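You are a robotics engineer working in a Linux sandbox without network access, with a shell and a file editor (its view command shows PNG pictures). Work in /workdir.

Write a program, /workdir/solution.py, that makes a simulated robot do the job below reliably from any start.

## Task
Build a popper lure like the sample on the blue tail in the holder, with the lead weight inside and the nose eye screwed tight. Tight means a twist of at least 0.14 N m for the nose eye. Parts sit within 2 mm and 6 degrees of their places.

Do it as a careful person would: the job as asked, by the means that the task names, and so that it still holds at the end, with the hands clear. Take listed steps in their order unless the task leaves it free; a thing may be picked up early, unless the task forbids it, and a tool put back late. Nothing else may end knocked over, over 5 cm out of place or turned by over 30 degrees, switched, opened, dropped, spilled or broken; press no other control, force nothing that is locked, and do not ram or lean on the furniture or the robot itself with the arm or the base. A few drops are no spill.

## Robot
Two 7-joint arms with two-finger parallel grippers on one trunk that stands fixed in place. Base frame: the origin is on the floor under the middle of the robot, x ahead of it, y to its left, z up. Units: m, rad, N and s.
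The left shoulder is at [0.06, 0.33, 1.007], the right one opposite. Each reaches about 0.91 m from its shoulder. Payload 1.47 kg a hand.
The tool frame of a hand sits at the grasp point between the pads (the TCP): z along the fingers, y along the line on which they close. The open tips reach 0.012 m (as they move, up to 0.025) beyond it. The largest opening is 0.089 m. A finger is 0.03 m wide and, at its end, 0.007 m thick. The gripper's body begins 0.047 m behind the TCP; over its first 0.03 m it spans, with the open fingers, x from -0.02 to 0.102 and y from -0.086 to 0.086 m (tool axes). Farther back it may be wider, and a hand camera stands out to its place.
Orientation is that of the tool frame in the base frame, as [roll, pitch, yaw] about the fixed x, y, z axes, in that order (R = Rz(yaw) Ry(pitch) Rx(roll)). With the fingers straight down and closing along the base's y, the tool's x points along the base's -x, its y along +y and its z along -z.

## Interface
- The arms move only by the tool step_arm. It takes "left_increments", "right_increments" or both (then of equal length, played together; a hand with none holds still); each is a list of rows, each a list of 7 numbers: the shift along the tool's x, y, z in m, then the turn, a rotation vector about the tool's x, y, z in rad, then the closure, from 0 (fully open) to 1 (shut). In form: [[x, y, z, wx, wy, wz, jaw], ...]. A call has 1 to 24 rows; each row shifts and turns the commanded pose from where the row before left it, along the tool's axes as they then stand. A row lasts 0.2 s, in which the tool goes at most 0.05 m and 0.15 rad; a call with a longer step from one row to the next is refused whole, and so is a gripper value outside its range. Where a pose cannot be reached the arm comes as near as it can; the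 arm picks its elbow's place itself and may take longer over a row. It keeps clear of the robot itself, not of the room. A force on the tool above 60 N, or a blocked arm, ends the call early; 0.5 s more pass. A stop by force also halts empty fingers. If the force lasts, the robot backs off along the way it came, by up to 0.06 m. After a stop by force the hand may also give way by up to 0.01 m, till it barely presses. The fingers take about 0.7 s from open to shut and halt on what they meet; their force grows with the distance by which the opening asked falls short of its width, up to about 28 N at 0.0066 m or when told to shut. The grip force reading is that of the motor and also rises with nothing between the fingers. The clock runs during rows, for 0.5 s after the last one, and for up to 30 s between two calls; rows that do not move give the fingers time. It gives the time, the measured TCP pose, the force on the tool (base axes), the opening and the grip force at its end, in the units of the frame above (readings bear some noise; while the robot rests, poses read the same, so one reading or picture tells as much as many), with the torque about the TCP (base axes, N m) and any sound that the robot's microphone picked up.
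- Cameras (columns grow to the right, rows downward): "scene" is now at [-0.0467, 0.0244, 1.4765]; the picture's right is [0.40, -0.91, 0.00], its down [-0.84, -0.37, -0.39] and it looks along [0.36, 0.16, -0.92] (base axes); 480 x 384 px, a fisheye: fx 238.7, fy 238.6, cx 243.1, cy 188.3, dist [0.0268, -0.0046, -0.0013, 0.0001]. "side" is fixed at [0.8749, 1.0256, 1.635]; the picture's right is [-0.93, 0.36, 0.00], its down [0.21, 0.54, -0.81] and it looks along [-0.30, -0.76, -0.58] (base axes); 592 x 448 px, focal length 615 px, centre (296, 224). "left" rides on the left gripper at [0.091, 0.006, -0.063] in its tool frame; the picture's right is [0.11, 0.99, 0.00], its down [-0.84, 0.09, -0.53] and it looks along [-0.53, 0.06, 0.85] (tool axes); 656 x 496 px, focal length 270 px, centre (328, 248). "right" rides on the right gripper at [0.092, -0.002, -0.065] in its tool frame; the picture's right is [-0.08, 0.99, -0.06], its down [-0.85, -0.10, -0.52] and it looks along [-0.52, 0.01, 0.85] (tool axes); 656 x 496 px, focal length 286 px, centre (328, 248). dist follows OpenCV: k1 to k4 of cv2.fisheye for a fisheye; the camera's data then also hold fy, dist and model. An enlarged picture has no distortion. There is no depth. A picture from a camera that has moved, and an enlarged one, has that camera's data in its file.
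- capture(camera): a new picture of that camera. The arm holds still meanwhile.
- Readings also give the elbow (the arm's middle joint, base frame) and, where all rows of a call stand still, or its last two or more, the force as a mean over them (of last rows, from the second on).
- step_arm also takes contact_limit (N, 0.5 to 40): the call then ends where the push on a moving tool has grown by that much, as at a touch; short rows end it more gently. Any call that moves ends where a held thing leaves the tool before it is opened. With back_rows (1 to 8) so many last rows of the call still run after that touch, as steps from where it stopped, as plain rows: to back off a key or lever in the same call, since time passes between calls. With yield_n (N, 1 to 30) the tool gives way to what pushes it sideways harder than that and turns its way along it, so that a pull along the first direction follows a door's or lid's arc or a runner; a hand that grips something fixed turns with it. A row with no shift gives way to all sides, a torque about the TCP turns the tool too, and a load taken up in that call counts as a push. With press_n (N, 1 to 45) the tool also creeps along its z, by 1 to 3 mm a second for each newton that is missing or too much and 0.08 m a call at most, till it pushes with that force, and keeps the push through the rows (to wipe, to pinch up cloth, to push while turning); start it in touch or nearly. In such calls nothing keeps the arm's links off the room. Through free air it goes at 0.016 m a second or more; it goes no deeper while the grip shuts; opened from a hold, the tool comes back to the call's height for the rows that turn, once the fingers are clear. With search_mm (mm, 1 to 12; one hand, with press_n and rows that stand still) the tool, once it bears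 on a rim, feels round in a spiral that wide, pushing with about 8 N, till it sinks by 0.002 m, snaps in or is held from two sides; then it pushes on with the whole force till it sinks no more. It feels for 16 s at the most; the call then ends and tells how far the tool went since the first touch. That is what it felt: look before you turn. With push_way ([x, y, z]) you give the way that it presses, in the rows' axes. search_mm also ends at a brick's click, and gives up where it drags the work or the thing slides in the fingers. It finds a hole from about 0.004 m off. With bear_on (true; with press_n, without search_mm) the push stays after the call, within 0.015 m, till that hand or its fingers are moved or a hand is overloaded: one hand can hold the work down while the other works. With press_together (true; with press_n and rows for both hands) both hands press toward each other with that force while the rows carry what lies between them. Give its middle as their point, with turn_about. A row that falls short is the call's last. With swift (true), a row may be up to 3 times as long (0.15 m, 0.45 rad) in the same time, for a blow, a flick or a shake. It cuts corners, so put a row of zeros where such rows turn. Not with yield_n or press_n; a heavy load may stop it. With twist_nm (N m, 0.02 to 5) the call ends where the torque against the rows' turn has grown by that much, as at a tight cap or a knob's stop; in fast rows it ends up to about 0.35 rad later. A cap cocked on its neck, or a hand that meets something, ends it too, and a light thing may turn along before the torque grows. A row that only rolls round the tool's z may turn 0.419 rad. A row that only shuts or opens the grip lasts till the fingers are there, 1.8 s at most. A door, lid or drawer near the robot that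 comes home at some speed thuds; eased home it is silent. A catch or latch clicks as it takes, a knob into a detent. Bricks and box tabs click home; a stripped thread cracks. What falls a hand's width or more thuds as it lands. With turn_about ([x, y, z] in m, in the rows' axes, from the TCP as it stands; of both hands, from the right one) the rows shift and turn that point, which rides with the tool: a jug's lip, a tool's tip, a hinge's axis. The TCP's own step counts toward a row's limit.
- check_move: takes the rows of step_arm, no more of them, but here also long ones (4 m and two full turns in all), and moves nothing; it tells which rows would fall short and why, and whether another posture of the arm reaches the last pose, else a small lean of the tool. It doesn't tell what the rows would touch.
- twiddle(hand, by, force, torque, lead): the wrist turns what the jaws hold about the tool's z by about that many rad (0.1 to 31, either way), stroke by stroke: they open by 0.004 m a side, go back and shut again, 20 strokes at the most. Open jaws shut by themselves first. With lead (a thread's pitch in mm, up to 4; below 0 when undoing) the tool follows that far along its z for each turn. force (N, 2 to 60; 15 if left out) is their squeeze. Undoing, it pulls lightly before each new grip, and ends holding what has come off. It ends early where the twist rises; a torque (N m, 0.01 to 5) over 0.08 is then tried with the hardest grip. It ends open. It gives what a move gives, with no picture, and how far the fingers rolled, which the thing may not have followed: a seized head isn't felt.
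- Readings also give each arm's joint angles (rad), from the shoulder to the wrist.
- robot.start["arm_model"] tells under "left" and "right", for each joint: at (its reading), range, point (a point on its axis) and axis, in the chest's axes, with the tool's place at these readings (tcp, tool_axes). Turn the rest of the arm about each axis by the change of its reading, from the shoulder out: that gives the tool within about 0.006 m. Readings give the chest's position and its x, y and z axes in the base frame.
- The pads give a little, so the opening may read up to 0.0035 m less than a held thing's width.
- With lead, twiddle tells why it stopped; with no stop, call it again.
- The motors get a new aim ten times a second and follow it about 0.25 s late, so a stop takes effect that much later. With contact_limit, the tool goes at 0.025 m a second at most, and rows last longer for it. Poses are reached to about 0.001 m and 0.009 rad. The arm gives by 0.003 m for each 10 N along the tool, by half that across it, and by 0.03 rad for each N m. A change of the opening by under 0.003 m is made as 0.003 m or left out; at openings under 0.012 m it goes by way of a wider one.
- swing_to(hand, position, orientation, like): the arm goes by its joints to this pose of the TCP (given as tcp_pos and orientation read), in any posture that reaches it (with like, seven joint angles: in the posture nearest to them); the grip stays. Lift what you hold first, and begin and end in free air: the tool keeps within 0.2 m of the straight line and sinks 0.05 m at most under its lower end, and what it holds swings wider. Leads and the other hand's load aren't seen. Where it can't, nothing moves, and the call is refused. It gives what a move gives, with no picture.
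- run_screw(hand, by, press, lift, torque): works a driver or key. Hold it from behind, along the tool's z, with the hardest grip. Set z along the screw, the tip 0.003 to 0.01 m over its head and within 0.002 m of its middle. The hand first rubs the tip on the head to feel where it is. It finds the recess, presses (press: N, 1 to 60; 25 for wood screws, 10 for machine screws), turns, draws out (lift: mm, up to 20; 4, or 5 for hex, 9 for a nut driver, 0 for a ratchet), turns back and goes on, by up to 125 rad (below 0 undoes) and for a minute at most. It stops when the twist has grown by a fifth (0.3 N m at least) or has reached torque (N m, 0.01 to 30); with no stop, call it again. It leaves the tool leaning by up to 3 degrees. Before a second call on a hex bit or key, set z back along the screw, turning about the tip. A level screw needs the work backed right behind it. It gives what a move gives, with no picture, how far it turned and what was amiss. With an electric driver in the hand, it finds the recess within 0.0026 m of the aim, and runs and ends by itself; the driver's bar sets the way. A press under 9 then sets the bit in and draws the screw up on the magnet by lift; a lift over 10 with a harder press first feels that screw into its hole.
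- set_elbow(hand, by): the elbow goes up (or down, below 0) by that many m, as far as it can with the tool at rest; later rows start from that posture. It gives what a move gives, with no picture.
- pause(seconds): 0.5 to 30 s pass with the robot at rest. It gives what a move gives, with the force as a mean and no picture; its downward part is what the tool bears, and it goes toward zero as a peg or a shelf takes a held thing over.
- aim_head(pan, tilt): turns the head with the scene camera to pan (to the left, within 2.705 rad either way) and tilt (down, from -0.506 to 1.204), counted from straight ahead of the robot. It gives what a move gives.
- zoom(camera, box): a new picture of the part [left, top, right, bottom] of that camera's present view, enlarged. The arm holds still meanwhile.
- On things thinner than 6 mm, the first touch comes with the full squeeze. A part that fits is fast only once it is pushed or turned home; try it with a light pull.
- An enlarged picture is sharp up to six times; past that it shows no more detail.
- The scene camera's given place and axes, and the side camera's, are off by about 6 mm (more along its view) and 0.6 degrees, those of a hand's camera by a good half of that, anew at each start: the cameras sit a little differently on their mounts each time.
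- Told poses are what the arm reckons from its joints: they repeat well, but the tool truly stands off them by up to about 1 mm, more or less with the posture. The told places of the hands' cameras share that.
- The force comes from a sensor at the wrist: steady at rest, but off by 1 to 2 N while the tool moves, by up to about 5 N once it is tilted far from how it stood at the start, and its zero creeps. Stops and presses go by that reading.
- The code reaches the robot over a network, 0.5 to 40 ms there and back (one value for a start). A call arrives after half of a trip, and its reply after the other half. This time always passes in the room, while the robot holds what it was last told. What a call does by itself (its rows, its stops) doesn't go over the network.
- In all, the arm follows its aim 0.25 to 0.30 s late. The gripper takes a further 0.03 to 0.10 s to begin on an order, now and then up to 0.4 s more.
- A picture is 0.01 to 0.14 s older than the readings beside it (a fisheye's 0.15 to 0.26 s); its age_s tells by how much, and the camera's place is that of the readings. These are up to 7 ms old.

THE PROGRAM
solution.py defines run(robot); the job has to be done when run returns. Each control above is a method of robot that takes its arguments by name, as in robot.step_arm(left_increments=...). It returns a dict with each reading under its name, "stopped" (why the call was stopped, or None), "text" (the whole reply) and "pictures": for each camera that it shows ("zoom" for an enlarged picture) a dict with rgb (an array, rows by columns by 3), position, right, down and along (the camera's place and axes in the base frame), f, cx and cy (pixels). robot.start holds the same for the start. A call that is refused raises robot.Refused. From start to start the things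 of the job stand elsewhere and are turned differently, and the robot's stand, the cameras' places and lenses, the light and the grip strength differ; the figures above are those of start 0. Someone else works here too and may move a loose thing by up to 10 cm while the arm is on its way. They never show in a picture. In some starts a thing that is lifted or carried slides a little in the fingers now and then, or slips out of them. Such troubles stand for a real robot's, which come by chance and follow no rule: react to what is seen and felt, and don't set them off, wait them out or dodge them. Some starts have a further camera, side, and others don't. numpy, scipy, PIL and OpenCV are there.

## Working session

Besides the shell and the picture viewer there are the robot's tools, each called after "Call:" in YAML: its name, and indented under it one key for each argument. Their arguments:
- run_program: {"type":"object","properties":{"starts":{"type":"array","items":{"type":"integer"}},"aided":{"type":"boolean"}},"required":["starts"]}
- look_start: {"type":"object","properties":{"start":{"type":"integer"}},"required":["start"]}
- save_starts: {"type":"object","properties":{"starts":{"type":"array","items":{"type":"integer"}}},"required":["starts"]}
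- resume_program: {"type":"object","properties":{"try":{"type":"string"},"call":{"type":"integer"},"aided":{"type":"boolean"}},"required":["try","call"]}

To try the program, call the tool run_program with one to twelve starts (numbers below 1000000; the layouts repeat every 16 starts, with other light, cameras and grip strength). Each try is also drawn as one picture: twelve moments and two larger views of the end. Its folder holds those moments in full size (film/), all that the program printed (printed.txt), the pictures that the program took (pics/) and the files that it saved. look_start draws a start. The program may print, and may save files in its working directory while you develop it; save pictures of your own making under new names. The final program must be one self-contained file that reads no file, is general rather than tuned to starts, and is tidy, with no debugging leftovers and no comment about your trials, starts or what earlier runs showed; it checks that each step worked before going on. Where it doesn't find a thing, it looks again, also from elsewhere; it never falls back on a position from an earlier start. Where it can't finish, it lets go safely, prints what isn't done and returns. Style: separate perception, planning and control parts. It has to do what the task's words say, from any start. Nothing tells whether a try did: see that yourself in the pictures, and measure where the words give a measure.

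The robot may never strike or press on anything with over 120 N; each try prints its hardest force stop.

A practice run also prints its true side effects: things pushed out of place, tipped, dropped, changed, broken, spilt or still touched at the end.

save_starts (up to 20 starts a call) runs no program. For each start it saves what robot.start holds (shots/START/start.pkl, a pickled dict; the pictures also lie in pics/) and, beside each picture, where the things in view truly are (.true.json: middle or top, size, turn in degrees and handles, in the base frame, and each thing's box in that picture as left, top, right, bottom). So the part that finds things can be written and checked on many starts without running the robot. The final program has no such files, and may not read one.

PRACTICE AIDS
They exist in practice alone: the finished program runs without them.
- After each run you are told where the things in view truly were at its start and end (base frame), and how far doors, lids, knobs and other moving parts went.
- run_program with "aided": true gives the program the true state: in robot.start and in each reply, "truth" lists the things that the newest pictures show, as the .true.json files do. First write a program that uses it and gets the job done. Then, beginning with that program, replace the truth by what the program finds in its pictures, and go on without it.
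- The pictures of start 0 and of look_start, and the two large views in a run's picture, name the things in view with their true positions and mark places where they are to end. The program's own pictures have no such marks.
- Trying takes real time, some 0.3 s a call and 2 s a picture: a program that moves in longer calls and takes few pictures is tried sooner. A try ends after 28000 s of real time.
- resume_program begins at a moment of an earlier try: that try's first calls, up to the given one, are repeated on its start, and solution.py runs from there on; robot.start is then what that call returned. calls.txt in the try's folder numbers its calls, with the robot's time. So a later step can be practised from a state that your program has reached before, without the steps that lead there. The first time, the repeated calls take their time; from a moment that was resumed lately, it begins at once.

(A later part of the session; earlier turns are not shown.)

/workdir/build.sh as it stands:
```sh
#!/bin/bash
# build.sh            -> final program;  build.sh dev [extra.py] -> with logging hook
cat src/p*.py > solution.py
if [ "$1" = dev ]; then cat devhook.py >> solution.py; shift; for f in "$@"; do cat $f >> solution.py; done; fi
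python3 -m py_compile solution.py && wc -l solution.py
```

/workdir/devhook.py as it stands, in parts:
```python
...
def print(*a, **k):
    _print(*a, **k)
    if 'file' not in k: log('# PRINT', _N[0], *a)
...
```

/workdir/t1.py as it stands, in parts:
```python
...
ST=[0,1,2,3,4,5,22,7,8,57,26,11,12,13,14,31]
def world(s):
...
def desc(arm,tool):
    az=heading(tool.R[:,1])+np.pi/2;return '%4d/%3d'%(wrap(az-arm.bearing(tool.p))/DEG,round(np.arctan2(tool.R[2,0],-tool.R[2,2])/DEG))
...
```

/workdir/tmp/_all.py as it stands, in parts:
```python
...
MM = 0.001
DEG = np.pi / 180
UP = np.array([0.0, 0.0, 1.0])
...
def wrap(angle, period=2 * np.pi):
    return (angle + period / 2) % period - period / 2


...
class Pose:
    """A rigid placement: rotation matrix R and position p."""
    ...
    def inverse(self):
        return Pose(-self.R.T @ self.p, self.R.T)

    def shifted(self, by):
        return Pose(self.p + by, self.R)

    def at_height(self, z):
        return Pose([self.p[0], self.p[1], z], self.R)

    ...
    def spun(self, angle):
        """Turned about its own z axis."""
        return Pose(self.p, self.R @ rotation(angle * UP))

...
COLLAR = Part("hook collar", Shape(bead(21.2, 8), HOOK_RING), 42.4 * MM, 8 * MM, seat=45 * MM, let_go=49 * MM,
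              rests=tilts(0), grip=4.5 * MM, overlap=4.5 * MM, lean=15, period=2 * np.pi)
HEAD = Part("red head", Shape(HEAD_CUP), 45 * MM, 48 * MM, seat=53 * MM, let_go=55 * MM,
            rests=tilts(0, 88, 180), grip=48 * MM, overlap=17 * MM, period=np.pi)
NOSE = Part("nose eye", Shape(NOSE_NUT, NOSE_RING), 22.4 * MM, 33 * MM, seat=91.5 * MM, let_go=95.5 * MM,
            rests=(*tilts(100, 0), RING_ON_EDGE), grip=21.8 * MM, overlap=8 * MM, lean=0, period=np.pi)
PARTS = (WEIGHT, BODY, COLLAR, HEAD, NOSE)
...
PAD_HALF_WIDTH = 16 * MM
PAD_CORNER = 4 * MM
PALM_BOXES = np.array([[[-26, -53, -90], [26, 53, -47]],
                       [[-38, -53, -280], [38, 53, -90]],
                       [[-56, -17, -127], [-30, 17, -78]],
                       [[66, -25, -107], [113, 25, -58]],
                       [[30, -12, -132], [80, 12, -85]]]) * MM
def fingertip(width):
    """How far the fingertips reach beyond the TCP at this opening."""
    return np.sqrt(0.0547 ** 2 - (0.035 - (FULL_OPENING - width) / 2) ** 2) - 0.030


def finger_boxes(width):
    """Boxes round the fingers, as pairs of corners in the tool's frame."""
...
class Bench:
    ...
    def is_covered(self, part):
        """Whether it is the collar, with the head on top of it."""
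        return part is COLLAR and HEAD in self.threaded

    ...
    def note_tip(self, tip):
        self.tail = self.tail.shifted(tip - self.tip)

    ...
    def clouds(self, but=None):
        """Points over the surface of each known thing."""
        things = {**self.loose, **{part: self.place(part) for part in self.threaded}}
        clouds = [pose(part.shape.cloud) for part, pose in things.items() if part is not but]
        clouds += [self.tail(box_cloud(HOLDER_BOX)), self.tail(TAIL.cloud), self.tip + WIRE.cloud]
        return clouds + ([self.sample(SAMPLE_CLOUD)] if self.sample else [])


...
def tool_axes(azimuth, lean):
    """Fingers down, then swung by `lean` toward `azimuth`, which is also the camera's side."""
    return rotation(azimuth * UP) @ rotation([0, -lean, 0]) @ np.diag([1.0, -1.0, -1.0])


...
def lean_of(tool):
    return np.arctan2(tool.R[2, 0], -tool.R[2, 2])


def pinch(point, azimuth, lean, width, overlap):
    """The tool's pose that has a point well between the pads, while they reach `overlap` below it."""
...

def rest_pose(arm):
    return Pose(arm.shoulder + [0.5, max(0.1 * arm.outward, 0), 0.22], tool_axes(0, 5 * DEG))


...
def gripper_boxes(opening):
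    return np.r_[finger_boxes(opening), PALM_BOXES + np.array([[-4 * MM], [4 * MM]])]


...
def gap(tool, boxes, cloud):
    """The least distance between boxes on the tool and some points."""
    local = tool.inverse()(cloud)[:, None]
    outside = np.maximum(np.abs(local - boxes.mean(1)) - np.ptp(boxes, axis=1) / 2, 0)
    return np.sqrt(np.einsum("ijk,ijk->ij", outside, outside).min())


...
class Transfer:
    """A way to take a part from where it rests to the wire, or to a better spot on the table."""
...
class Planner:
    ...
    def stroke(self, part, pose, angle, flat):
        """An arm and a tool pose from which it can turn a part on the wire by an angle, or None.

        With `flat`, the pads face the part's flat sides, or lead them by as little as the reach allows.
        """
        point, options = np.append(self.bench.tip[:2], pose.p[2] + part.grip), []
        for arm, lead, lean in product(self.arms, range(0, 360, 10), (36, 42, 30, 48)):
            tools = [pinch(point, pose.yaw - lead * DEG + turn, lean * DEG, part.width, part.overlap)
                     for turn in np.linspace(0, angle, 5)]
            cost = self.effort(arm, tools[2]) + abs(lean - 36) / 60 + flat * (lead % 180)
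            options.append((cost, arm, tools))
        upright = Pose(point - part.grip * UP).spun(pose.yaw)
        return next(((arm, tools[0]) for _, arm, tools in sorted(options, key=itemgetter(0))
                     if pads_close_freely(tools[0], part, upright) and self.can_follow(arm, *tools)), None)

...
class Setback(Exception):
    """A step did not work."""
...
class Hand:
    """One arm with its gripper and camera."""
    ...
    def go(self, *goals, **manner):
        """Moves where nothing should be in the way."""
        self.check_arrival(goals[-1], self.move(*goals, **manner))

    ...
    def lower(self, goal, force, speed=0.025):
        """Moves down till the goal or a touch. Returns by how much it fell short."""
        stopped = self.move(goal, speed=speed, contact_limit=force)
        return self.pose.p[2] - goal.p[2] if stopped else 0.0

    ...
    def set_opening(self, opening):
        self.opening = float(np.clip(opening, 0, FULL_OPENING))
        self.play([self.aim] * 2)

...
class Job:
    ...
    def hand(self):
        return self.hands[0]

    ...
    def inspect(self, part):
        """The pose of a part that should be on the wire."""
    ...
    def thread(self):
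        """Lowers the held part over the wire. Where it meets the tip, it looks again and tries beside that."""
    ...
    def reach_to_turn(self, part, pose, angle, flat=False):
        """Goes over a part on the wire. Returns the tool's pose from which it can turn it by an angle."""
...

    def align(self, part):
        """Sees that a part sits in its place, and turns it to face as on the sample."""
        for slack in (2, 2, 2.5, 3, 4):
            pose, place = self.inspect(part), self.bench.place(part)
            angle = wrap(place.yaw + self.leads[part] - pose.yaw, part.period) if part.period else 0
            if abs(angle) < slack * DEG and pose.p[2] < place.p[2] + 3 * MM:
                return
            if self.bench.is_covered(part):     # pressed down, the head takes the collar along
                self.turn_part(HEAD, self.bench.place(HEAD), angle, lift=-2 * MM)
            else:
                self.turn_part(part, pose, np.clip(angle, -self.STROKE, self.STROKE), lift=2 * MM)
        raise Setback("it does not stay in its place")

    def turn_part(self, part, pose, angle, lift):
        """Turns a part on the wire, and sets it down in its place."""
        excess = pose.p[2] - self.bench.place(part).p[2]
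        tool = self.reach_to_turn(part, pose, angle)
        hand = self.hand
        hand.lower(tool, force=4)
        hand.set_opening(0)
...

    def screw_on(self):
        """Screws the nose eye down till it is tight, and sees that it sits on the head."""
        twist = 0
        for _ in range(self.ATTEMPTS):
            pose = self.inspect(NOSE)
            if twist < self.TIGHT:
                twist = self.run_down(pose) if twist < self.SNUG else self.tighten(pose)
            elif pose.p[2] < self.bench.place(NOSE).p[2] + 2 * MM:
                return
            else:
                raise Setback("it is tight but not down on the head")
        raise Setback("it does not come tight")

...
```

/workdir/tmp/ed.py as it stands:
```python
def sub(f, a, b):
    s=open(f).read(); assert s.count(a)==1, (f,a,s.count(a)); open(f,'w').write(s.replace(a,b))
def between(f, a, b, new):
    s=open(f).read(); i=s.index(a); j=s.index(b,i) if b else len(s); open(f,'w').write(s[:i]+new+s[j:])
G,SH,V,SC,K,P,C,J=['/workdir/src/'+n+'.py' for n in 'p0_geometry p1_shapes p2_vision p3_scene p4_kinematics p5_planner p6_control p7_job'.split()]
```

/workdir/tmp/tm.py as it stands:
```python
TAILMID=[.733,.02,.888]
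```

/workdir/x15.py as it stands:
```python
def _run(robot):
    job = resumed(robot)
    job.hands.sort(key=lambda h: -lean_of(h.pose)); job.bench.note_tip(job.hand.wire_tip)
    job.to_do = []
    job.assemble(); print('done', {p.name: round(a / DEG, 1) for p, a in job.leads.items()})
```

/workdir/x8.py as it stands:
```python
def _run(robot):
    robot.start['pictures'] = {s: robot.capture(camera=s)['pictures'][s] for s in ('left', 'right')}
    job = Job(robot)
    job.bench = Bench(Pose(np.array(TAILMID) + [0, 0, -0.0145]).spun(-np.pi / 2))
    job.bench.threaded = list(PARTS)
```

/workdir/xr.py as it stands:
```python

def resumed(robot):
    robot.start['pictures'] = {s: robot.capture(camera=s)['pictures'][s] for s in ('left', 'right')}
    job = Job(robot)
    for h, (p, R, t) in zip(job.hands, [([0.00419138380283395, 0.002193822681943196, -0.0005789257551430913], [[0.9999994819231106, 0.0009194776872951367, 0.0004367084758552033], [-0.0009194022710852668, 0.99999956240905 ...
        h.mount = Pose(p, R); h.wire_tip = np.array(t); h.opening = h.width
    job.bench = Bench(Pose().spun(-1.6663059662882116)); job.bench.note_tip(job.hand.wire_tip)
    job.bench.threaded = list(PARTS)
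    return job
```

```bash
cd /workdir && cp tmp/final_v6.py solution.py && grep '^#' runs/050_start253/log.txt | sed 's/ P(\[[^)]*) =>/ =>/' | cut -c1-150
```

```text
# 1 find_covered_collar v1 => [0.708, P([732.2  19.7 921.8] yaw-88.7 tilt0.3)] 0.2s
# 2 find_threaded v2 red head => [0.683, P([732.2  19.9 929.9] yaw90.8 tilt0.0)] 0.2s
# PRINT 2 Screwing has turned a part: loosening the nose eye to set it again.
# 3 find_threaded v3 nose eye => [0.676, P([733.1  19.7 968.6] yaw59.3 tilt0.3)] 0.3s
# TRUE 9 [-0.1  1.   1.4] [-0.6  0.3 -0.1]
# 10 lower => 0.000 0.0s
# 20 find_threaded v20 nose eye => [0.730, P([732.9  19.7 968.9] yaw-31.8 tilt0.0)] 0.3s
# TRUE 28 [ 0.2 -0.1 -0.1] [ 0.2 -0.1 -0.1]
# 29 lower => 0.000 0.0s
# 39 find_covered_collar v39 => [0.735, P([732.   19.8 922. ] yaw-84.0 tilt0.3)] 0.2s
# TRUE 43 [-0.  -0.4 -0.1] [-0.  -0.4 -0.1]
# 44 lower => 0.000 0.0s
# 48 lower => 0.000 0.0s
# 55 find_covered_collar v55 => [0.683, P([732.1  19.6 922.2] yaw-87.6 tilt0.5)] 0.2s
# TRUE 59 [-0.3  0.5  0.3] [-0.3  0.5  0.3]
# 60 lower => 0.000 0.0s
# 64 lower => 0.000 0.0s
# 71 find_covered_collar v71 => [0.650, P([732.6  19.6 921.6] yaw-88.5 tilt0.6)] 0.2s
# TRUE 75 [-0.5 -0.7  0.1] [-0.5 -0.7  0.1]
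# 76 lower => 0.000 0.0s
# 80 lower => 0.000 0.0s
# 87 find_covered_collar v87 => [0.720, P([732.1  19.8 922.3] yaw-91.0 tilt0.4)] 0.2s
# TRUE 92 [-0.   0.2 -0.8] [-0.   0.2 -0.8]
# 93 lower => 0.000 0.0s
# 97 lower => 0.000 0.0s
# 104 find_covered_collar v104 => [0.659, P([732.4  19.8 922.2] yaw-90.6 tilt0.6)] 0.2s
# TRUE 108 [ 0.2 -0.  -0.7] [ 0.2 -0.  -0.7]
# 109 lower => 0.000 0.0s
# 113 lower => 0.000 0.0s
# PRINT 114 Setback with the hook collar: it does not stay in its place.
# 120 find_covered_collar v120 => [0.647, P([732.4  19.6 921.7] yaw-91.8 tilt0.4)] 0.2s
# TRUE 124 [0.2 0.1 0.3] [0.2 0.1 0.3]
# 125 lower => 0.000 0.0s
# 129 lower => 0.000 0.0s
# 136 find_covered_collar v136 => [0.718, P([732.3  19.8 921.9] yaw-92.1 tilt0.4)] 0.2s
# TRUE 140 [ 0.1  0.2 -0. ] [ 0.1  0.2 -0. ]
# 141 lower => 0.000 0.0s
# 145 lower => 0.000 0.0s
# 152 find_covered_collar v152 => [0.678, P([732.3  19.7 922. ] yaw-92.1 tilt0.5)] 0.2s
# TRUE 156 [-0.1 -0.1  0.8] [-0.1 -0.1  0.8]
# 157 lower => 0.000 0.0s
# 161 lower => 0.000 0.0s
# 168 find_covered_collar v168 => [0.683, P([732.2  19.7 922. ] yaw-92.7 tilt0.4)] 0.2s
# TRUE 172 [ 0.4  0.3 -0. ] [ 0.4  0.3 -0. ]
# 173 lower => 0.000 0.0s
# 177 lower => 0.000 0.0s
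# 184 find_covered_collar v184 => [0.697, P([732.3  19.7 922.1] yaw-92.8 tilt0.2)] 0.2s
# TRUE 188 [ 0.2  0.2 -0.3] [ 0.2  0.2 -0.3]
# 189 lower => 0.000 0.0s
# 193 lower => 0.000 0.0s
# PRINT 194 Setback with the hook collar: it does not stay in its place.
# 200 find_covered_collar v200 => [0.691, P([732.1  19.7 922.1] yaw-93.0 tilt0.4)] 0.2s
# TRUE 204 [-0.3  0.6 -0.6] [-0.3  0.6 -0.6]
# 205 lower => 0.000 0.0s
# 209 lower => 0.000 0.0s
# 216 find_covered_collar v216 => [0.670, P([732.3  19.7 922.1] yaw-93.1 tilt0.4)] 0.2s
# TRUE 220 [-0.  -0.   0.5] [-0.  -0.   0.5]
# 221 lower => 0.000 0.0s
# 225 lower => 0.000 0.0s
# 232 find_covered_collar v232 => [0.631, P([732.3  19.7 922.1] yaw-93.4 tilt0.4)] 0.2s
# TRUE 236 [-0.3 -0.   0.4] [-0.3 -0.   0.4]
# 237 lower => 0.000 0.0s
# 241 lower => 0.000 0.0s
# 249 find_covered_collar v249 => [0.679, P([732.3  19.7 922. ] yaw-93.6 tilt0.3)] 0.2s
# TRUE 254 [ 0.1 -0.2  1. ] [ 0.1 -0.2 -0.4]
# 255 lower => 0.000 0.0s
# 259 lower => 0.000 0.0s
# 266 find_covered_collar v266 => [0.635, P([732.8  19.6 921.4] yaw-93.7 tilt0.3)] 0.2s
# 267 find_threaded v267 nose eye => [0.671, P([733.2  19.6 968.8] yaw23.5 tilt0.3)] 0.3s
# TRUE 271 [-0.6  0.2  0.2] [-0.6  0.2  0.2]
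# 273 lower => 0.000 0.0s
# 277 STROKE => 0.114 0.0s
# 284 find_threaded v284 nose eye => [0.686, P([733.1  19.5 968.9] yaw-63.0 tilt0.3)] 0.3s
# TRUE 292 [ 0.1 -0.4  0.1] [ 0.1 -0.4  0.1]
# 293 lower => 0.000 0.0s
# 301 STROKE => 0.259 0.0s
# 308 find_threaded v308 nose eye => [0.699, P([733.   19.3 968.7] yaw62.9 tilt0.2)] 0.4s
# 309 find_covered_collar v309 => [0.669, P([732.3  19.3 921.9] yaw-94.4 tilt0.5)] 0.2s
# 310 find_threaded v310 red head => [0.681, P([732.5  19.8 930. ] yaw-177.4 tilt0.0)] 0.1s
# PRINT 310 Screwing has turned a part: loosening the nose eye to set it again.
# 311 find_threaded v311 nose eye => [0.688, P([733.   19.3 968.6] yaw62.9 tilt0.2)] 0.3s
# TRUE 315 [ 0.4 -0.2  0.3] [ 0.4 -0.2  0.3]
# 316 lower => 0.000 0.0s
# 326 find_threaded v326 nose eye => [0.709, P([733.1  19.8 968.7] yaw-27.2 tilt0.0)] 0.3s
# TRUE 334 [-0.1  0.  -0.5] [-0.1  0.  -0.5]
# 335 lower => 0.000 0.0s
# 345 find_covered_collar v345 => [0.702, P([732.3  19.7 922. ] yaw-89.8 tilt0.7)] 0.2s
# TRUE 349 [-0.7 -0.6  0.1] [-0.7 -0.6  0.1]
# 350 lower => 0.000 0.0s
# 354 lower => 0.000 0.0s
# 361 find_covered_collar v361 => [0.728, P([732.3  19.9 922.5] yaw-92.5 tilt0.5)] 0.2s
# TRUE 366 [-0.4  0.8 -0.4] [ 0.6 -0.6  0.1]
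# 367 lower => 0.000 0.0s
# 371 lower => 0.000 0.0s
# 378 find_covered_collar v378 => [0.619, P([733.1  19.8 921.5] yaw-93.5 tilt0.6)] 0.2s
# TRUE 382 [ 0.6 -0.5 -0.2] [ 0.6 -0.5 -0.2]
# 383 lower => 0.000 0.0s
# 387 lower => 0.000 0.0s
# 394 find_covered_collar v394 => [0.613, P([732.9  19.8 921.5] yaw-95.2 tilt0.5)] 0.1s
# 395 find_threaded v395 red head => [0.711, P([732.6  19.2 930.2] yaw-179.6 tilt0.0)] 0.1s
# TRUE 400 [-0.4 -0.1 -0.6] [-0.4 -0.1 -0.6]
# 401 lower => 0.000 0.0s
# 405 lower => 0.000 0.0s
# 413 find_threaded v413 red head => [0.693, P([733.   19.8 930.1] yaw82.8 tilt0.0)] 0.2s
# TRUE 417 [-0.  -0.5  0.5] [-0.  -0.5  0.5]
# 418 lower => 0.000 0.0s
# 422 lower => 0.000 0.0s
# 429 find_threaded v429 red head => [0.696, P([733.   19.8 930.3] yaw85.9 tilt0.0)] 0.2s
# 430 find_threaded v430 nose eye => [0.687, P([733.2  20.1 968.9] yaw30.9 tilt0.2)] 0.4s
# TRUE 434 [ 0.1 -0.2 -0.1] [ 0.1 -0.2 -0.1]
# 436 lower => 0.000 0.0s
# 440 STROKE => 0.062 0.0s
# 446 STROKE => 0.061 0.0s
# 452 STROKE => 0.120 0.0s
# 458 find_threaded v458 nose eye => [0.731, P([732.9  19.7 968.5] yaw-91.6 tilt0.2)] 0.4s
# TRUE 465 [-0.2 -0.  -0.5] [-0.2 -0.  -0.5]
# 466 lower => 0.000 0.0s
# 475 STROKE => 0.248 0.0s
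# 482 find_threaded v482 nose eye => [0.687, P([733.   19.4 968.8] yaw60.8 tilt0.2)] 0.4s
# 483 find_covered_collar v483 => [0.704, P([732.2  19.1 922.2] yaw-96.2 tilt0.3)] 0.2s
# 484 find_threaded v484 red head => [0.674, P([732.7  19.  930.1] yaw82.6 tilt0.0)] 0.2s
# PRINT 484 done {'hook collar': np.float64(-2.0), 'red head': np.float64(2.0)}
# real time 774 s
```

```bash
cd /workdir && export PYTHONPATH=$PYTHONPATH:.:tmp OMP_NUM_THREADS=1 && python3 - <<'E'
from ed import *
between(J,'''    def align(self''','''    def screw_on(''','''    def align(self, part):
        """Sees that a part sits in its place, and turns it to face as on the sample."""
        for slack in (2, 2, 2.5, 3, 4):
            pose, place = self.inspect(part), self.bench.place(part)
            angle = wrap(place.yaw + self.leads[part] - pose.yaw, part.period) if part.period else 0
            excess = pose.p[2] - place.p[2]
            if abs(angle) < slack * DEG and excess < 3 * MM:
                return
            angle = np.clip(angle, -self.STROKE, self.STROKE)
            tool = self.reach_to_turn(part, pose, angle)
            self.hand.lower(tool, force=4)
            self.hand.set_opening(0)
            self.hand.go(tool.shifted(2 * MM * UP))
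            self.hand.turn(angle, self.bench.tip)
            self.hand.lower(self.hand.aim.at_height(tool.p[2] - excess), force=4)
            self.hand.set_opening(part.opening)
        raise Setback("it does not stay in its place")

''')
sub(P,'''def rest_pose(arm):''','''def pinch_under(point, azimuth, lean, width):
    """The tool's pose that has a point in the upper corner of the pads, so that they miss what is over it."""
    axes = tool_axes(azimuth, lean)
    return Pose(point - axes @ [PAD_HALF_WIDTH - PAD_CORNER, 0, fingertip(width) - 2 * PAD_CORNER], axes)


def rest_pose(arm):''')
sub(P,'''        for arm, lead, lean in product(self.arms, range(0, 360, 10), (36, 42, 30, 48)):
            tools = [pinch(point, pose.yaw - lead * DEG + turn, lean * DEG, part.width, part.overlap)
                     for turn in np.linspace(0, angle, 5)]
''','''
        def grasp(azimuth, lean):
            if self.bench.is_covered(part):
                return pinch_under(point, azimuth, lean + 18 * DEG, part.width)
            return pinch(point, azimuth, lean, part.width, part.overlap)

        for arm, lead, lean in product(self.arms, range(0, 360, 10), (36, 42, 30, 48)):
            tools = [grasp(pose.yaw - lead * DEG + turn, lean * DEG) for turn in np.linspace(0, angle, 5)]
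''')
E
cat > tmp/cs.py <<'E'
from t1 import *
for s in ST:
    b,P=world(s);b.loose={};b.threaded=list(PARTS);row='%2d'%(s%16)
    for k in (0,1):
        P.arms.reverse()
        for a in (-14,10):
            pose=b.place(COLLAR).spun(-a*DEG*.8);r=P.stroke(COLLAR,pose,a*DEG,False)
            if r is None: row+=' | NONE';continue
            arm,tool=r
            others=[b.place(p)(p.shape.cloud) for p in (HEAD,NOSE)]+[b.place(NOSE).spun(1.57)(NOSE.shape.cloud),b.place(NOSE).spun(.8)(NOSE.shape.cloud)]
            rest=np.concatenate(b.clouds()[5:6]+b.clouds()[8:])
            row+=' | %s %s palm%.0f rest%.0f'%('LR'[int(arm.outward<0)],desc(arm,tool),1e3*min(gap(tool.shifted(h*UP),np.r_[PALM_BOXES,finger_boxes(.0424)[[2,3,6,7]]],np.concatenate(others)) for h in np.arange(0,.1,.01)),1e3*gap(tool,gripper_boxes(COLLAR.opening),rest))
    print(row)
E
python3 tmp/cs.py; ./build.sh dev xr.py x15.py
```

```text
 0 | L  -30/ 54 palm10 rest60 | L  -39/ 54 palm10 rest60 | L  -30/ 54 palm10 rest60 | L  -39/ 54 palm10 rest60
 1 | R   42/ 54 palm10 rest60 | R   33/ 54 palm10 rest60 | L  -34/ 54 palm10 rest60 | L  -43/ 54 palm10 rest60
 2 | R   48/ 54 palm10 rest60 | R   28/ 54 palm10 rest60 | L  -38/ 54 palm10 rest60 | L  -37/ 54 palm10 rest60
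 3 | R   49/ 54 palm10 rest60 | R   29/ 54 palm10 rest60 | L  -23/ 54 palm10 rest60 | L  -33/ 54 palm10 rest60
 4 | R   44/ 54 palm10 rest60 | R   24/ 54 palm10 rest60 | L  -27/ 54 palm10 rest60 | L  -36/ 54 palm10 rest60
 5 | R   42/ 54 palm10 rest60 | R   33/ 54 palm10 rest60 | L  -28/ 54 palm10 rest60 | L  -38/ 54 palm10 rest60
 6 | R   41/ 54 palm10 rest60 | R   32/ 54 palm10 rest60 | L  -30/ 54 palm10 rest60 | L  -39/ 54 palm10 rest60
 7 | R   49/ 54 palm10 rest60 | R   29/ 54 palm10 rest60 | L  -24/ 54 palm10 rest60 | L  -34/ 54 palm10 rest60
 8 | R   48/ 54 palm10 rest60 | R   29/ 54 palm10 rest60 | L  -25/ 54 palm10 rest60 | L  -35/ 54 palm10 rest60
 9 | L  -29/ 54 palm10 rest60 | L  -38/ 54 palm10 rest60 | L  -29/ 54 palm10 rest60 | L  -38/ 54 palm10 rest60
10 | R   40/ 54 palm10 rest60 | R   30/ 54 palm10 rest60 | L  -38/ 54 palm10 rest60 | L  -37/ 54 palm10 rest60
11 | R   49/ 54 palm10 rest60 | R   39/ 54 palm10 rest60 | L  -28/ 54 palm10 rest60 | L  -38/ 54 palm10 rest60
12 | R   43/ 54 palm10 rest60 | R   33/ 54 palm10 rest60 | L  -31/ 54 palm10 rest60 | L  -40/ 54 palm10 rest60
13 | R   44/ 54 palm10 rest60 | R   35/ 54 palm10 rest60 | L  -34/ 54 palm10 rest60 | L  -44/ 54 palm10 rest60
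14 | R   45/ 54 palm10 rest60 | R   35/ 54 palm10 rest60 | L  -27/ 54 palm10 rest60 | L  -36/ 54 palm10 rest60
15 | R   43/ 54 palm10 rest60 | R   33/ 54 palm10 rest60 | L  -33/ 54 palm10 rest60 | L  -43/ 54 palm10 rest60
1854 solution.py
```

Call:
resume_program:
  try: "046_start253"
  call: 591

```text
start 253: the program ran to its end; ended at 1133 s after 130 calls; force stops 0; side effects: none; picture: runs/051_start253/film.png
truly, at the start (base frame, m): lead weight middle [0.687, -0.042, 0.814], turned -144.0 degrees; white lure body middle [0.626, -0.002, 0.827], turned 104.0 degrees; silver hook collar middle [0.717, 0.19, 0.808], turned -22.0 degrees; red lure head middle [0.649, 0.121, 0.828], turned -30.0 degrees; nose eye middle [0.689, -0.116, 0.809], turned -3.0 degrees
truly, at the end (base frame, m): white lure body middle [0.733, 0.02, 0.9], turned 97.0 degrees; silver hook collar middle [0.732, 0.016, 0.926], turned -98.0 degrees; red lure head middle [0.733, 0.02, 0.954], turned -99.0 degrees; nose eye middle [0.733, 0.02, 0.985], turned -122.0 degrees; blue lure tail middle [0.733, 0.02, 0.892], turned -99.0 degrees; lure sample middle [0.821, 0.01, 0.829], turned -86.0 degrees; tackle drawer middle [0.757, 0.139, 0.685], slid to 0.0307 (shut 0.0, open 0.32); blue tub lid middle [0.964, 0.13, 0.861], turned -83.0 degrees; white rinse tub middle [0.964, 0.13, 0.834], turned -83.0 degrees; measuring jug middle [0.998, -0.04, 0.877], turned 153.0 degrees
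truly, parts that move: tackle drawer slides from 0 (shut) to 320 (open) mm: 30.7 at the start, 30.7 to 30.7 on the way, 30.7 at the end
Screwing has turned a part: loosening the nose eye to set it again.
done {'hook collar': np.float64(-2.0)}
```

```bash
cd /workdir && cp tmp/final_v6.py solution.py && grep '^#' runs/051_start253/log.txt | grep -v -e TRUE -e 'lower => 0.000' | sed 's/ P(\[[^)]*) =>/ =>/' | cut -c1-150
```

```text
# 1 find_covered_collar v1 => [0.708, P([732.2  19.7 921.8] yaw-88.7 tilt0.3)] 0.2s
# 2 find_threaded v2 red head => [0.683, P([732.2  19.9 929.9] yaw90.8 tilt0.0)] 0.2s
# PRINT 2 Screwing has turned a part: loosening the nose eye to set it again.
# 3 find_threaded v3 nose eye => [0.676, P([733.1  19.7 968.6] yaw59.3 tilt0.3)] 0.3s
# 21 find_threaded v21 nose eye => [0.731, P([733.1  19.4 968.6] yaw-33.1 tilt0.1)] 0.3s
# 40 find_covered_collar v40 => [0.734, P([732.   19.6 922. ] yaw-83.9 tilt0.3)] 0.1s
# 58 find_covered_collar v58 => [0.744, P([732.3  20.1 922.1] yaw-97.8 tilt0.4)] 0.2s
# 59 find_threaded v59 nose eye => [0.654, P([733.2  20.  968.7] yaw21.8 tilt0.3)] 0.3s
# 70 STROKE => 0.081 0.0s
# 77 find_threaded v77 nose eye => [0.687, P([733.   20.  968.8] yaw-66.9 tilt0.3)] 0.4s
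# 96 STROKE => 0.197 0.0s
# 103 find_threaded v103 nose eye => [0.698, P([733.1  19.9 968.6] yaw57.9 tilt0.2)] 0.3s
# 113 STROKE => 0.251 0.0s
# 120 find_threaded v120 nose eye => [0.680, P([733.   19.7 968.6] yaw57.6 tilt0.2)] 0.3s
# 121 find_covered_collar v121 => [0.742, P([732.4  19.9 922. ] yaw-98.0 tilt0.2)] 0.2s
# 122 find_threaded v122 red head => [0.686, P([732.5  19.9 930. ] yaw81.1 tilt0.0)] 0.2s
# PRINT 122 done {'hook collar': np.float64(-2.0)}
# real time 156 s
```

```bash
cd /workdir && export PYTHONPATH=$PYTHONPATH:.:tmp OMP_NUM_THREADS=1 && python3 mkres2.py runs/046_start250 .707 -.106 .888 92 && cat > x16.py <<'E'
def _run(robot):
    job = resumed(robot)
    job.hands.sort(key=lambda h: -lean_of(h.pose)); job.bench.note_tip(job.hand.wire_tip)
    h, b = job.hand, job.bench; h.opening = 0
    b.threaded = list(PARTS[:4])
    grip = Pose(b.tip + np.array([-2.2, -1, 19.8]) * MM, b.tail.R).inverse() * h.pose
    job.load = Transfer(h.arm, NOSE, None, b.tail.shifted(NOSE.let_go * UP), grip, True)
    h.aim = h.pose.shifted(np.array([2.2, 1, -1.8]) * MM)
    good = Hand.true_up
    def once(self): Hand.true_up = good
    Hand.true_up = once
    job.thread()
    job.inspect(NOSE)
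E
./build.sh dev xr.py x16.py
```

```text
[14, 21, 28, 36, 43] 5 [1.83 0.88 0.62] [ 707.02 -105.91  970.43] -93.23292991923384
[54, 63, 70, 78, 85] 5 [-5.81  1.32 -5.8 ] [ 707.5  -105.45  972.92] -93.67216438860677
1862 solution.py
```

Call:
resume_program:
  try: "046_start250"
  call: 277

```text
start 250: the program ran to its end; ended at 443 s after 29 calls; force stops 0; side effects: none; picture: runs/052_start250/film.png
truly, at the start (base frame, m): lead weight middle [0.68, -0.24, 0.81], turned -138.0 degrees; white lure body middle [0.617, 0.159, 0.823], turned 127.0 degrees; silver hook collar middle [0.603, -0.037, 0.804], turned -75.0 degrees; red lure head middle [0.712, 0.066, 0.824], turned 10.0 degrees; nose eye middle [0.642, -0.131, 0.805], turned 153.0 degrees
truly, at the end (base frame, m): lead weight middle [0.707, -0.106, 0.872], turned -124.0 degrees; white lure body middle [0.706, -0.106, 0.896], turned 122.0 degrees; silver hook collar middle [0.707, -0.11, 0.922], turned -93.0 degrees; red lure head middle [0.707, -0.106, 0.95], turned 88.0 degrees; nose eye middle [0.707, -0.106, 0.986], turned 86.0 degrees; blue lure tail middle [0.707, -0.106, 0.888], turned -93.0 degrees; lure sample middle [0.798, -0.075, 0.825], turned -82.0 degrees; tackle drawer middle [0.756, 0.013, 0.681], slid to 0.0 (shut 0.0, open 0.32); blue tub lid middle [0.945, 0.015, 0.857], turned -93.0 degrees; measuring jug middle [0.954, -0.199, 0.873], turned 87.0 degrees; white rinse tub middle [0.945, 0.015, 0.83], turned -93.0 degrees; nail brush middle [0.938, 0.16, 0.817], turned 9.0 degrees
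truly, parts that move: tackle drawer slides from 0 (shut) to 320 (open) mm: 0 at the start, 0 to 0 on the way, 0 at the end; tool drawer slides from 0 (shut) to 320 (open) mm: 0 at the start, 0 to 0 on the way, 0 at the end; drive head switch turns from 0 (shut) to 48 (open) degrees: -0 at the start, -0 to -0 on the way, -0 at the end; degreaser bottle trigger turns from 0 (shut) to 20 (open) degrees: -0 at the start, -0 to -0 on the way, -0 at the end
```

```bash
cd /workdir && cp tmp/final_v6.py solution.py && grep '^#' runs/052_start250/log.txt | sed 's/ P(\[[^)]*) \[[^]]*\] =>/ =>/' | cut -c1-170
```

```text
# 1 find_held v1 nose eye => [0.706, P([ 705.3 -106.2  992.8] yaw-92.5 tilt2.0)] 1.2s
# 2 find_tip v2 [ 707.5 -105.5  972.9] => [1.000, [ 707.4 -105.5  972.9]] 0.0s
# 4 lower => 0.004 0.0s
# 6 find_held v6 nose eye => [0.714, P([ 705.5 -107.2  972.6] yaw-93.6 tilt0.8)] 1.1s
# 6 has_entered  [ 707.4 -105.5  972.9] 0.005 => False 1.1s
# 9 find_held v9 nose eye => [0.698, P([ 707.1 -105.8  991.6] yaw-93.6 tilt0.7)] 1.1s
# 10 find_tip v10 [ 707.5 -105.5  972.9] => [1.000, [ 707.5 -105.5  972.9]] 0.0s
# TRUE 11 [ 0.6 -0.  -0.2] [ 0.6 -0.  -0.2]
# 12 lower => 0.000 0.0s
# 14 find_held v14 nose eye => [0.717, P([ 708.1 -105.5  968.5] yaw-93.6 tilt0.1)] 1.1s
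# 14 has_entered  [ 707.5 -105.5  972.9] 0.005 => True 1.2s
# 21 find_threaded v21 nose eye P([ 707.5 -105.5  964.4] yaw-93.7 tilt0.0) => [0.711, P([ 707.9 -105.8  968.6] yaw-93.7 tilt0.2)] 0.4s
# real time 47 s
```

```bash
cd /workdir && export PYTHONPATH=$PYTHONPATH:.:tmp OMP_NUM_THREADS=1 && ./build.sh && python3 tmp/lint.py && cp solution.py tmp/final_v7.py && rm -rf tmp/src_v7 && cp -r src tmp/src_v7 && python3 mock.py 1 5 26 | grep -v built
```

```text
1748 solution.py
longest 119 trailing 0
['print("Screwing has turned a part: loosening the nose eye to set it again.")', 'print(f"Setback with the {part.name}: {setback}.")', 'print(f"Stopped: {trouble}.")', 'print("Not seen in place:", ", ".join(part.name for part in job.to_do))', 'print("The lure is built and its nose eye is tight.")']
1 391 calls 632 s; cpu 8 (-0.44, 41) (0.149, 59, 'left') [0.0, 1.0]
5 414 calls 659 s; cpu 9 (-0.44, 39) (0.14, 214, 'left') [1.0, 0.0]
26 427 calls 693 s; cpu 11 (-0.446, 93) (0.033, 64, 'left') [1.0, 1.0]
```

Call:
run_program:
  starts: [260,261,262,263,264,265,266,267,268,269,270,271]

```text
start 260: the program ran to its end; ended at 808 s after 518 calls; force stops 0; side effects: none; picture: runs/053_start260/film.png
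truly, at the start (base frame, m): lead weight middle [0.526, 0.161, 0.806], turned 103.0 degrees; white lure body middle [0.637, -0.129, 0.819], turned 49.0 degrees; silver hook collar middle [0.574, 0.039, 0.8], turned 10.0 degrees; red lure head middle [0.514, -0.177, 0.82], turned -52.0 degrees; nose eye middle [0.584, 0.093, 0.801], turned -167.0 degrees; blue lure tail middle [0.62, -0.065, 0.884], turned -93.0 degrees
truly, at the end (base frame, m): lead weight middle [0.62, -0.065, 0.868], turned 75.0 degrees; white lure body middle [0.62, -0.065, 0.892], turned 13.0 degrees; silver hook collar middle [0.62, -0.069, 0.918], turned -96.0 degrees; red lure head middle [0.62, -0.065, 0.946], turned 84.0 degrees; nose eye middle [0.62, -0.065, 0.978], turned 53.0 degrees
truly, parts that move: tackle drawer slides from 0 (shut) to 320 (open) mm: 28.4 at the start, 28.4 to 28.4 on the way, 28.4 at the end; tool drawer slides from 0 (shut) to 320 (open) mm: 50.1 at the start, 50.1 to 50.1 on the way, 50.1 at the end
Setback with the lead weight: it slipped out of the fingers.
The lure is built and its nose eye is tight.

start 261: the program ran to its end; ended at 751 s after 480 calls; force stops 0; side effects: none; picture: runs/053_start261/film.png
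truly, at the start (base frame, m): lead weight middle [0.514, 0.032, 0.801], turned -34.0 degrees; white lure body middle [0.506, 0.135, 0.814], turned -46.0 degrees; silver hook collar middle [0.623, 0.262, 0.795], turned 102.0 degrees; red lure head middle [0.553, 0.215, 0.815], turned -38.0 degrees; nose eye middle [0.642, -0.049, 0.796], turned 76.0 degrees; blue lure tail middle [0.619, 0.081, 0.879], turned -83.0 degrees
truly, at the end (base frame, m): lead weight middle [0.619, 0.08, 0.863], turned -31.0 degrees; white lure body middle [0.619, 0.08, 0.887], turned -13.0 degrees; silver hook collar middle [0.62, 0.076, 0.913], turned -84.0 degrees; red lure head middle [0.62, 0.081, 0.941], turned -85.0 degrees; nose eye middle [0.619, 0.081, 0.972], turned 58.0 degrees
truly, parts that move: tackle drawer slides from 0 (shut) to 320 (open) mm: 0 at the start, 0 to 0 on the way, 0 at the end; tool drawer slides from 0 (shut) to 320 (open) mm: 0 at the start, 0 to 0 on the way, 0 at the end
The lure is built and its nose eye is tight.

start 262: the program ran to its end; ended at 781 s after 492 calls; force stops 0; side effects: none; picture: runs/053_start262/film.png
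truly, at the start (base frame, m): lead weight middle [0.519, 0.081, 0.809], turned 120.0 degrees; white lure body middle [0.529, -0.015, 0.822], turned 11.0 degrees; silver hook collar middle [0.528, 0.207, 0.803], turned 84.0 degrees; red lure head middle [0.66, 0.254, 0.823], turned 3.0 degrees; nose eye middle [0.546, 0.044, 0.804], turned -153.0 degrees; blue lure tail middle [0.629, 0.061, 0.887], turned -86.0 degrees
truly, at the end (base frame, m): lead weight middle [0.629, 0.061, 0.871], turned 126.0 degrees; white lure body middle [0.629, 0.061, 0.895], turned -1.0 degrees; silver hook collar middle [0.63, 0.056, 0.921], turned -86.0 degrees; red lure head middle [0.629, 0.061, 0.949], turned -85.0 degrees; nose eye middle [0.63, 0.06, 0.981], turned -175.0 degrees
truly, parts that move: tackle drawer slides from 0 (shut) to 320 (open) mm: 0 at the start, 0 to 0 on the way, 0 at the end; tool drawer slides from 0 (shut) to 320 (open) mm: 35 at the start, 35 to 35 on the way, 35 at the end
Setback with the nose eye: it slipped out of the fingers.
The lure is built and its nose eye is tight.

start 263: the program ran to its end; ended at 705 s after 451 calls; force stops 0; side effects: none; picture: runs/053_start263/film.png
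truly, at the start (base frame, m): lead weight middle [0.58, 0.038, 0.802], turned -28.0 degrees; white lure body middle [0.637, -0.052, 0.814], turned -128.0 degrees; silver hook collar middle [0.572, 0.171, 0.796], turned -111.0 degrees; red lure head middle [0.636, 0.207, 0.816], turned 88.0 degrees; nose eye middle [0.535, 0.04, 0.797], turned -156.0 degrees; blue lure tail middle [0.652, 0.072, 0.88], turned -89.0 degrees
truly, at the end (base frame, m): lead weight middle [0.652, 0.072, 0.864], turned -31.0 degrees; white lure body middle [0.652, 0.072, 0.887], turned -131.0 degrees; silver hook collar middle [0.653, 0.067, 0.914], turned -91.0 degrees; red lure head middle [0.653, 0.072, 0.942], turned 88.0 degrees; nose eye middle [0.652, 0.072, 0.973], turned 60.0 degrees
truly, parts that move: tackle drawer slides from 0 (shut) to 320 (open) mm: 0 at the start, 0 to 0 on the way, 0 at the end
Setback with the lead weight: it is no longer where it was.
The lure is built and its nose eye is tight.

start 264: the program ran to its end; ended at 886 s after 575 calls; force stops 0; side effects: none; picture: runs/053_start264/film.png
truly, at the start (base frame, m): lead weight middle [0.607, 0.325, 0.816], turned 130.0 degrees; white lure body middle [0.664, 0.014, 0.829], turned -178.0 degrees; silver hook collar middle [0.578, 0.202, 0.81], turned 178.0 degrees; red lure head middle [0.564, 0.019, 0.83], turned 22.0 degrees; nose eye middle [0.696, -0.049, 0.811], turned -68.0 degrees; blue lure tail middle [0.654, 0.093, 0.894], turned -88.0 degrees
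truly, at the end (base frame, m): lead weight middle [0.654, 0.093, 0.878], turned 101.0 degrees; white lure body middle [0.654, 0.093, 0.902], turned 91.0 degrees; silver hook collar middle [0.654, 0.088, 0.928], turned -90.0 degrees; red lure head middle [0.654, 0.093, 0.956], turned -90.0 degrees; nose eye middle [0.654, 0.093, 0.988], turned 3.0 degrees
truly, parts that move: tackle drawer slides from 0 (shut) to 320 (open) mm: 0 at the start, 0 to 0 on the way, 0 at the end; drive head switch turns from 0 (shut) to 48 (open) degrees: -0 at the start, -0 to -0 on the way, -0 at the end; tool drawer slides from 0 (shut) to 320 (open) mm: 0 at the start, 0 to 0 on the way, 0 at the end
Setback with the hook collar: it slipped out of the fingers.
Setback with the hook collar: it slipped out of the fingers.
Setback with the nose eye: it slipped out of the fingers.
Setback with the nose eye: it slipped out of the fingers.
The lure is built and its nose eye is tight.

start 265: the program ran to its end; ended at 793 s after 506 calls; force stops 0; side effects: none; picture: runs/053_start265/film.png
truly, at the start (base frame, m): lead weight middle [0.71, 0.236, 0.8], turned 3.0 degrees; white lure body middle [0.619, 0.034, 0.813], turned -94.0 degrees; silver hook collar middle [0.705, 0.049, 0.794], turned 169.0 degrees; red lure head middle [0.642, 0.26, 0.814], turned -88.0 degrees; nose eye middle [0.651, 0.337, 0.795], turned 111.0 degrees
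truly, at the end (base frame, m): lead weight middle [0.714, 0.135, 0.862], turned 42.0 degrees; white lure body middle [0.713, 0.135, 0.886], turned -67.0 degrees; silver hook collar middle [0.714, 0.13, 0.912], turned -86.0 degrees; red lure head middle [0.714, 0.135, 0.94], turned -86.0 degrees; nose eye middle [0.714, 0.135, 0.972], turned 120.0 degrees
truly, parts that move: tackle drawer slides from 0 (shut) to 320 (open) mm: 0 at the start, 0 to 0 on the way, 0 at the end; tool drawer slides from 0 (shut) to 320 (open) mm: 40 at the start, 40 to 40 on the way, 40 at the end; drive head switch turns from 0 (shut) to 48 (open) degrees: -0 at the start, -0 to -0 on the way, -0 at the end
Setback with the white body: it is no longer where it was.
Setback with the nose eye: it slipped out of the fingers.
The lure is built and its nose eye is tight.

start 266: the program ran to its end; ended at 766 s after 490 calls; force stops 0; side effects: none; picture: runs/053_start266/film.png
truly, at the start (base frame, m): lead weight middle [0.68, -0.24, 0.81], turned -138.0 degrees; white lure body middle [0.617, 0.159, 0.823], turned 127.0 degrees; silver hook collar middle [0.603, -0.037, 0.804], turned -75.0 degrees; red lure head middle [0.712, 0.066, 0.824], turned 10.0 degrees; nose eye middle [0.643, -0.13, 0.805], turned 153.0 degrees
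truly, at the end (base frame, m): lead weight middle [0.707, -0.106, 0.872], turned -112.0 degrees; white lure body middle [0.707, -0.106, 0.896], turned 104.0 degrees; silver hook collar middle [0.706, -0.111, 0.922], turned -96.0 degrees; red lure head middle [0.707, -0.105, 0.95], turned -95.0 degrees; nose eye middle [0.707, -0.106, 0.981], turned 56.0 degrees
truly, parts that move: tackle drawer slides from 0 (shut) to 320 (open) mm: 0 at the start, 0 to 0 on the way, 0 at the end; tool drawer slides from 0 (shut) to 320 (open) mm: 0 at the start, 0 to 0 on the way, 0 at the end; drive head switch turns from 0 (shut) to 48 (open) degrees: -0 at the start, -0 to -0 on the way, -0 at the end
Setback with the lead weight: it is no longer where it was.
The lure is built and its nose eye is tight.

start 267: the program ran to its end; ended at 835 s after 506 calls; force stops 0; side effects: none; picture: runs/053_start267/film.png
truly, at the start (base frame, m): lead weight middle [0.706, 0.138, 0.803], turned 154.0 degrees; white lure body middle [0.683, -0.061, 0.815], turned -57.0 degrees; silver hook collar middle [0.698, 0.202, 0.797], turned 151.0 degrees; red lure head middle [0.6, -0.05, 0.817], turned 135.0 degrees; nose eye middle [0.641, 0.09, 0.797], turned 67.0 degrees; blue lure tail middle [0.71, 0.045, 0.881], turned -93.0 degrees
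truly, at the end (base frame, m): lead weight middle [0.71, 0.045, 0.865], turned 161.0 degrees; white lure body middle [0.71, 0.045, 0.888], turned -38.0 degrees; silver hook collar middle [0.71, 0.04, 0.915], turned -96.0 degrees; red lure head middle [0.71, 0.045, 0.942], turned 86.0 degrees; nose eye middle [0.71, 0.045, 0.974], turned 45.0 degrees
truly, parts that move: tackle drawer slides from 0 (shut) to 320 (open) mm: 0 at the start, 0 to 0 on the way, 0 at the end
The lure is built and its nose eye is tight.

start 268: the program ran to its end; ended at 889 s after 542 calls; force stops 0; side effects: none; picture: runs/053_start268/film.png
truly, at the start (base frame, m): lead weight middle [0.724, -0.093, 0.814], turned -70.0 degrees; white lure body middle [0.593, 0.181, 0.827], turned 93.0 degrees; silver hook collar middle [0.654, 0.281, 0.808], turned 172.0 degrees; red lure head middle [0.607, 0.125, 0.828], turned 87.0 degrees; nose eye middle [0.613, -0.028, 0.809], turned 25.0 degrees; blue lure tail middle [0.666, 0.033, 0.893], turned -88.0 degrees
truly, at the end (base frame, m): lead weight middle [0.666, 0.033, 0.876], turned -57.0 degrees; white lure body middle [0.666, 0.033, 0.9], turned 162.0 degrees; silver hook collar middle [0.666, 0.029, 0.926], turned -93.0 degrees; red lure head middle [0.666, 0.034, 0.954], turned 87.0 degrees; nose eye middle [0.666, 0.033, 0.986], turned -6.0 degrees
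truly, parts that move: tackle drawer slides from 0 (shut) to 320 (open) mm: 59.6 at the start, 59.6 to 59.6 on the way, 59.6 at the end; tool drawer slides from 0 (shut) to 320 (open) mm: 0 at the start, 0 to 0 on the way, 0 at the end
Screwing has turned a part: loosening the nose eye to set it again.
The lure is built and its nose eye is tight.

start 269: the program ran to its end; ended at 883 s after 556 calls; force stops 0; side effects: none; picture: runs/053_start269/film.png
truly, at the start (base frame, m): lead weight middle [0.687, -0.042, 0.814], turned -144.0 degrees; white lure body middle [0.626, -0.001, 0.827], turned 104.0 degrees; silver hook collar middle [0.717, 0.19, 0.808], turned -22.0 degrees; red lure head middle [0.649, 0.121, 0.828], turned -30.0 degrees; nose eye middle [0.689, -0.117, 0.809], turned -3.0 degrees
truly, at the end (base frame, m): lead weight middle [0.733, 0.021, 0.876], turned -162.0 degrees; white lure body middle [0.733, 0.021, 0.9], turned 99.0 degrees; silver hook collar middle [0.732, 0.016, 0.926], turned -97.0 degrees; red lure head middle [0.733, 0.02, 0.954], turned -98.0 degrees; nose eye middle [0.733, 0.02, 0.985], turned -3.0 degrees
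truly, parts that move: tackle drawer slides from 0 (shut) to 320 (open) mm: 30.7 at the start, 30.7 to 30.7 on the way, 30.7 at the end
Setback with the red head: it slipped out of the fingers.
Setback with the red head: it slipped out of the fingers.
The lure is built and its nose eye is tight.

start 270: the program ran to its end; ended at 762 s after 490 calls; force stops 0; side effects: none; picture: runs/053_start270/film.png
truly, at the start (base frame, m): lead weight middle [0.577, 0.06, 0.809], turned -135.0 degrees; white lure body middle [0.508, 0.065, 0.821], turned 50.0 degrees; silver hook collar middle [0.601, -0.043, 0.803], turned 126.0 degrees; red lure head middle [0.603, 0.159, 0.823], turned 43.0 degrees; nose eye middle [0.542, 0.244, 0.804], turned 51.0 degrees; blue lure tail middle [0.631, 0.057, 0.887], turned -93.0 degrees
truly, at the end (base frame, m): lead weight middle [0.631, 0.056, 0.871], turned -112.0 degrees; white lure body middle [0.631, 0.056, 0.894], turned 75.0 degrees; silver hook collar middle [0.63, 0.051, 0.921], turned -96.0 degrees; red lure head middle [0.63, 0.056, 0.949], turned 86.0 degrees; nose eye middle [0.631, 0.056, 0.98], turned -47.0 degrees
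truly, parts that move: tackle drawer slides from 0 (shut) to 320 (open) mm: 25.3 at the start, 25.3 to 25.3 on the way, 25.3 at the end; degreaser bottle trigger turns from 0 (shut) to 20 (open) degrees: -0 at the start, -0 to -0 on the way, -0 at the end; tool drawer slides from 0 (shut) to 320 (open) mm: 35.6 at the start, 35.6 to 35.6 on the way, 35.6 at the end
The lure is built and its nose eye is tight.

start 271: the program ran to its end; ended at 695 s after 427 calls; force stops 0; side effects: none; picture: runs/053_start271/film.png
truly, at the start (base frame, m): lead weight middle [0.57, 0.191, 0.809], turned 31.0 degrees; white lure body middle [0.689, 0.153, 0.822], turned -166.0 degrees; silver hook collar middle [0.653, 0.032, 0.803], turned 125.0 degrees; red lure head middle [0.731, 0.278, 0.823], turned 141.0 degrees; nose eye middle [0.626, 0.142, 0.804], turned 156.0 degrees; blue lure tail middle [0.688, 0.092, 0.887], turned -85.0 degrees
truly, at the end (base frame, m): lead weight middle [0.688, 0.091, 0.871], turned 20.0 degrees; white lure body middle [0.689, 0.091, 0.895], turned -134.0 degrees; silver hook collar middle [0.689, 0.087, 0.921], turned -86.0 degrees; red lure head middle [0.689, 0.091, 0.949], turned 94.0 degrees; nose eye middle [0.689, 0.091, 0.981], turned 33.0 degrees
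truly, parts that move: tackle drawer slides from 0 (shut) to 320 (open) mm: 0 at the start, 0 to 0 on the way, 0 at the end; tool drawer slides from 0 (shut) to 320 (open) mm: 0 at the start, 0 to 0 on the way, 0 at the end
The lure is built and its nose eye is tight.
```

```bash
cd /workdir && tail -8 runs/053_start268/calls.txt && echo "TAILMID=[.666,.033,.893]" > tmp/tm.py && ./build.sh dev tmp/tm.py x8.py
```

```text
535 880.8 s pause
536 880.8 s zoom
537 881.2 s zoom
538 881.4 s zoom
539 882.9 s step_arm
540 884.5 s step_arm
541 887.3 s step_arm
542 888.5 s swing_to
1846 solution.py
```

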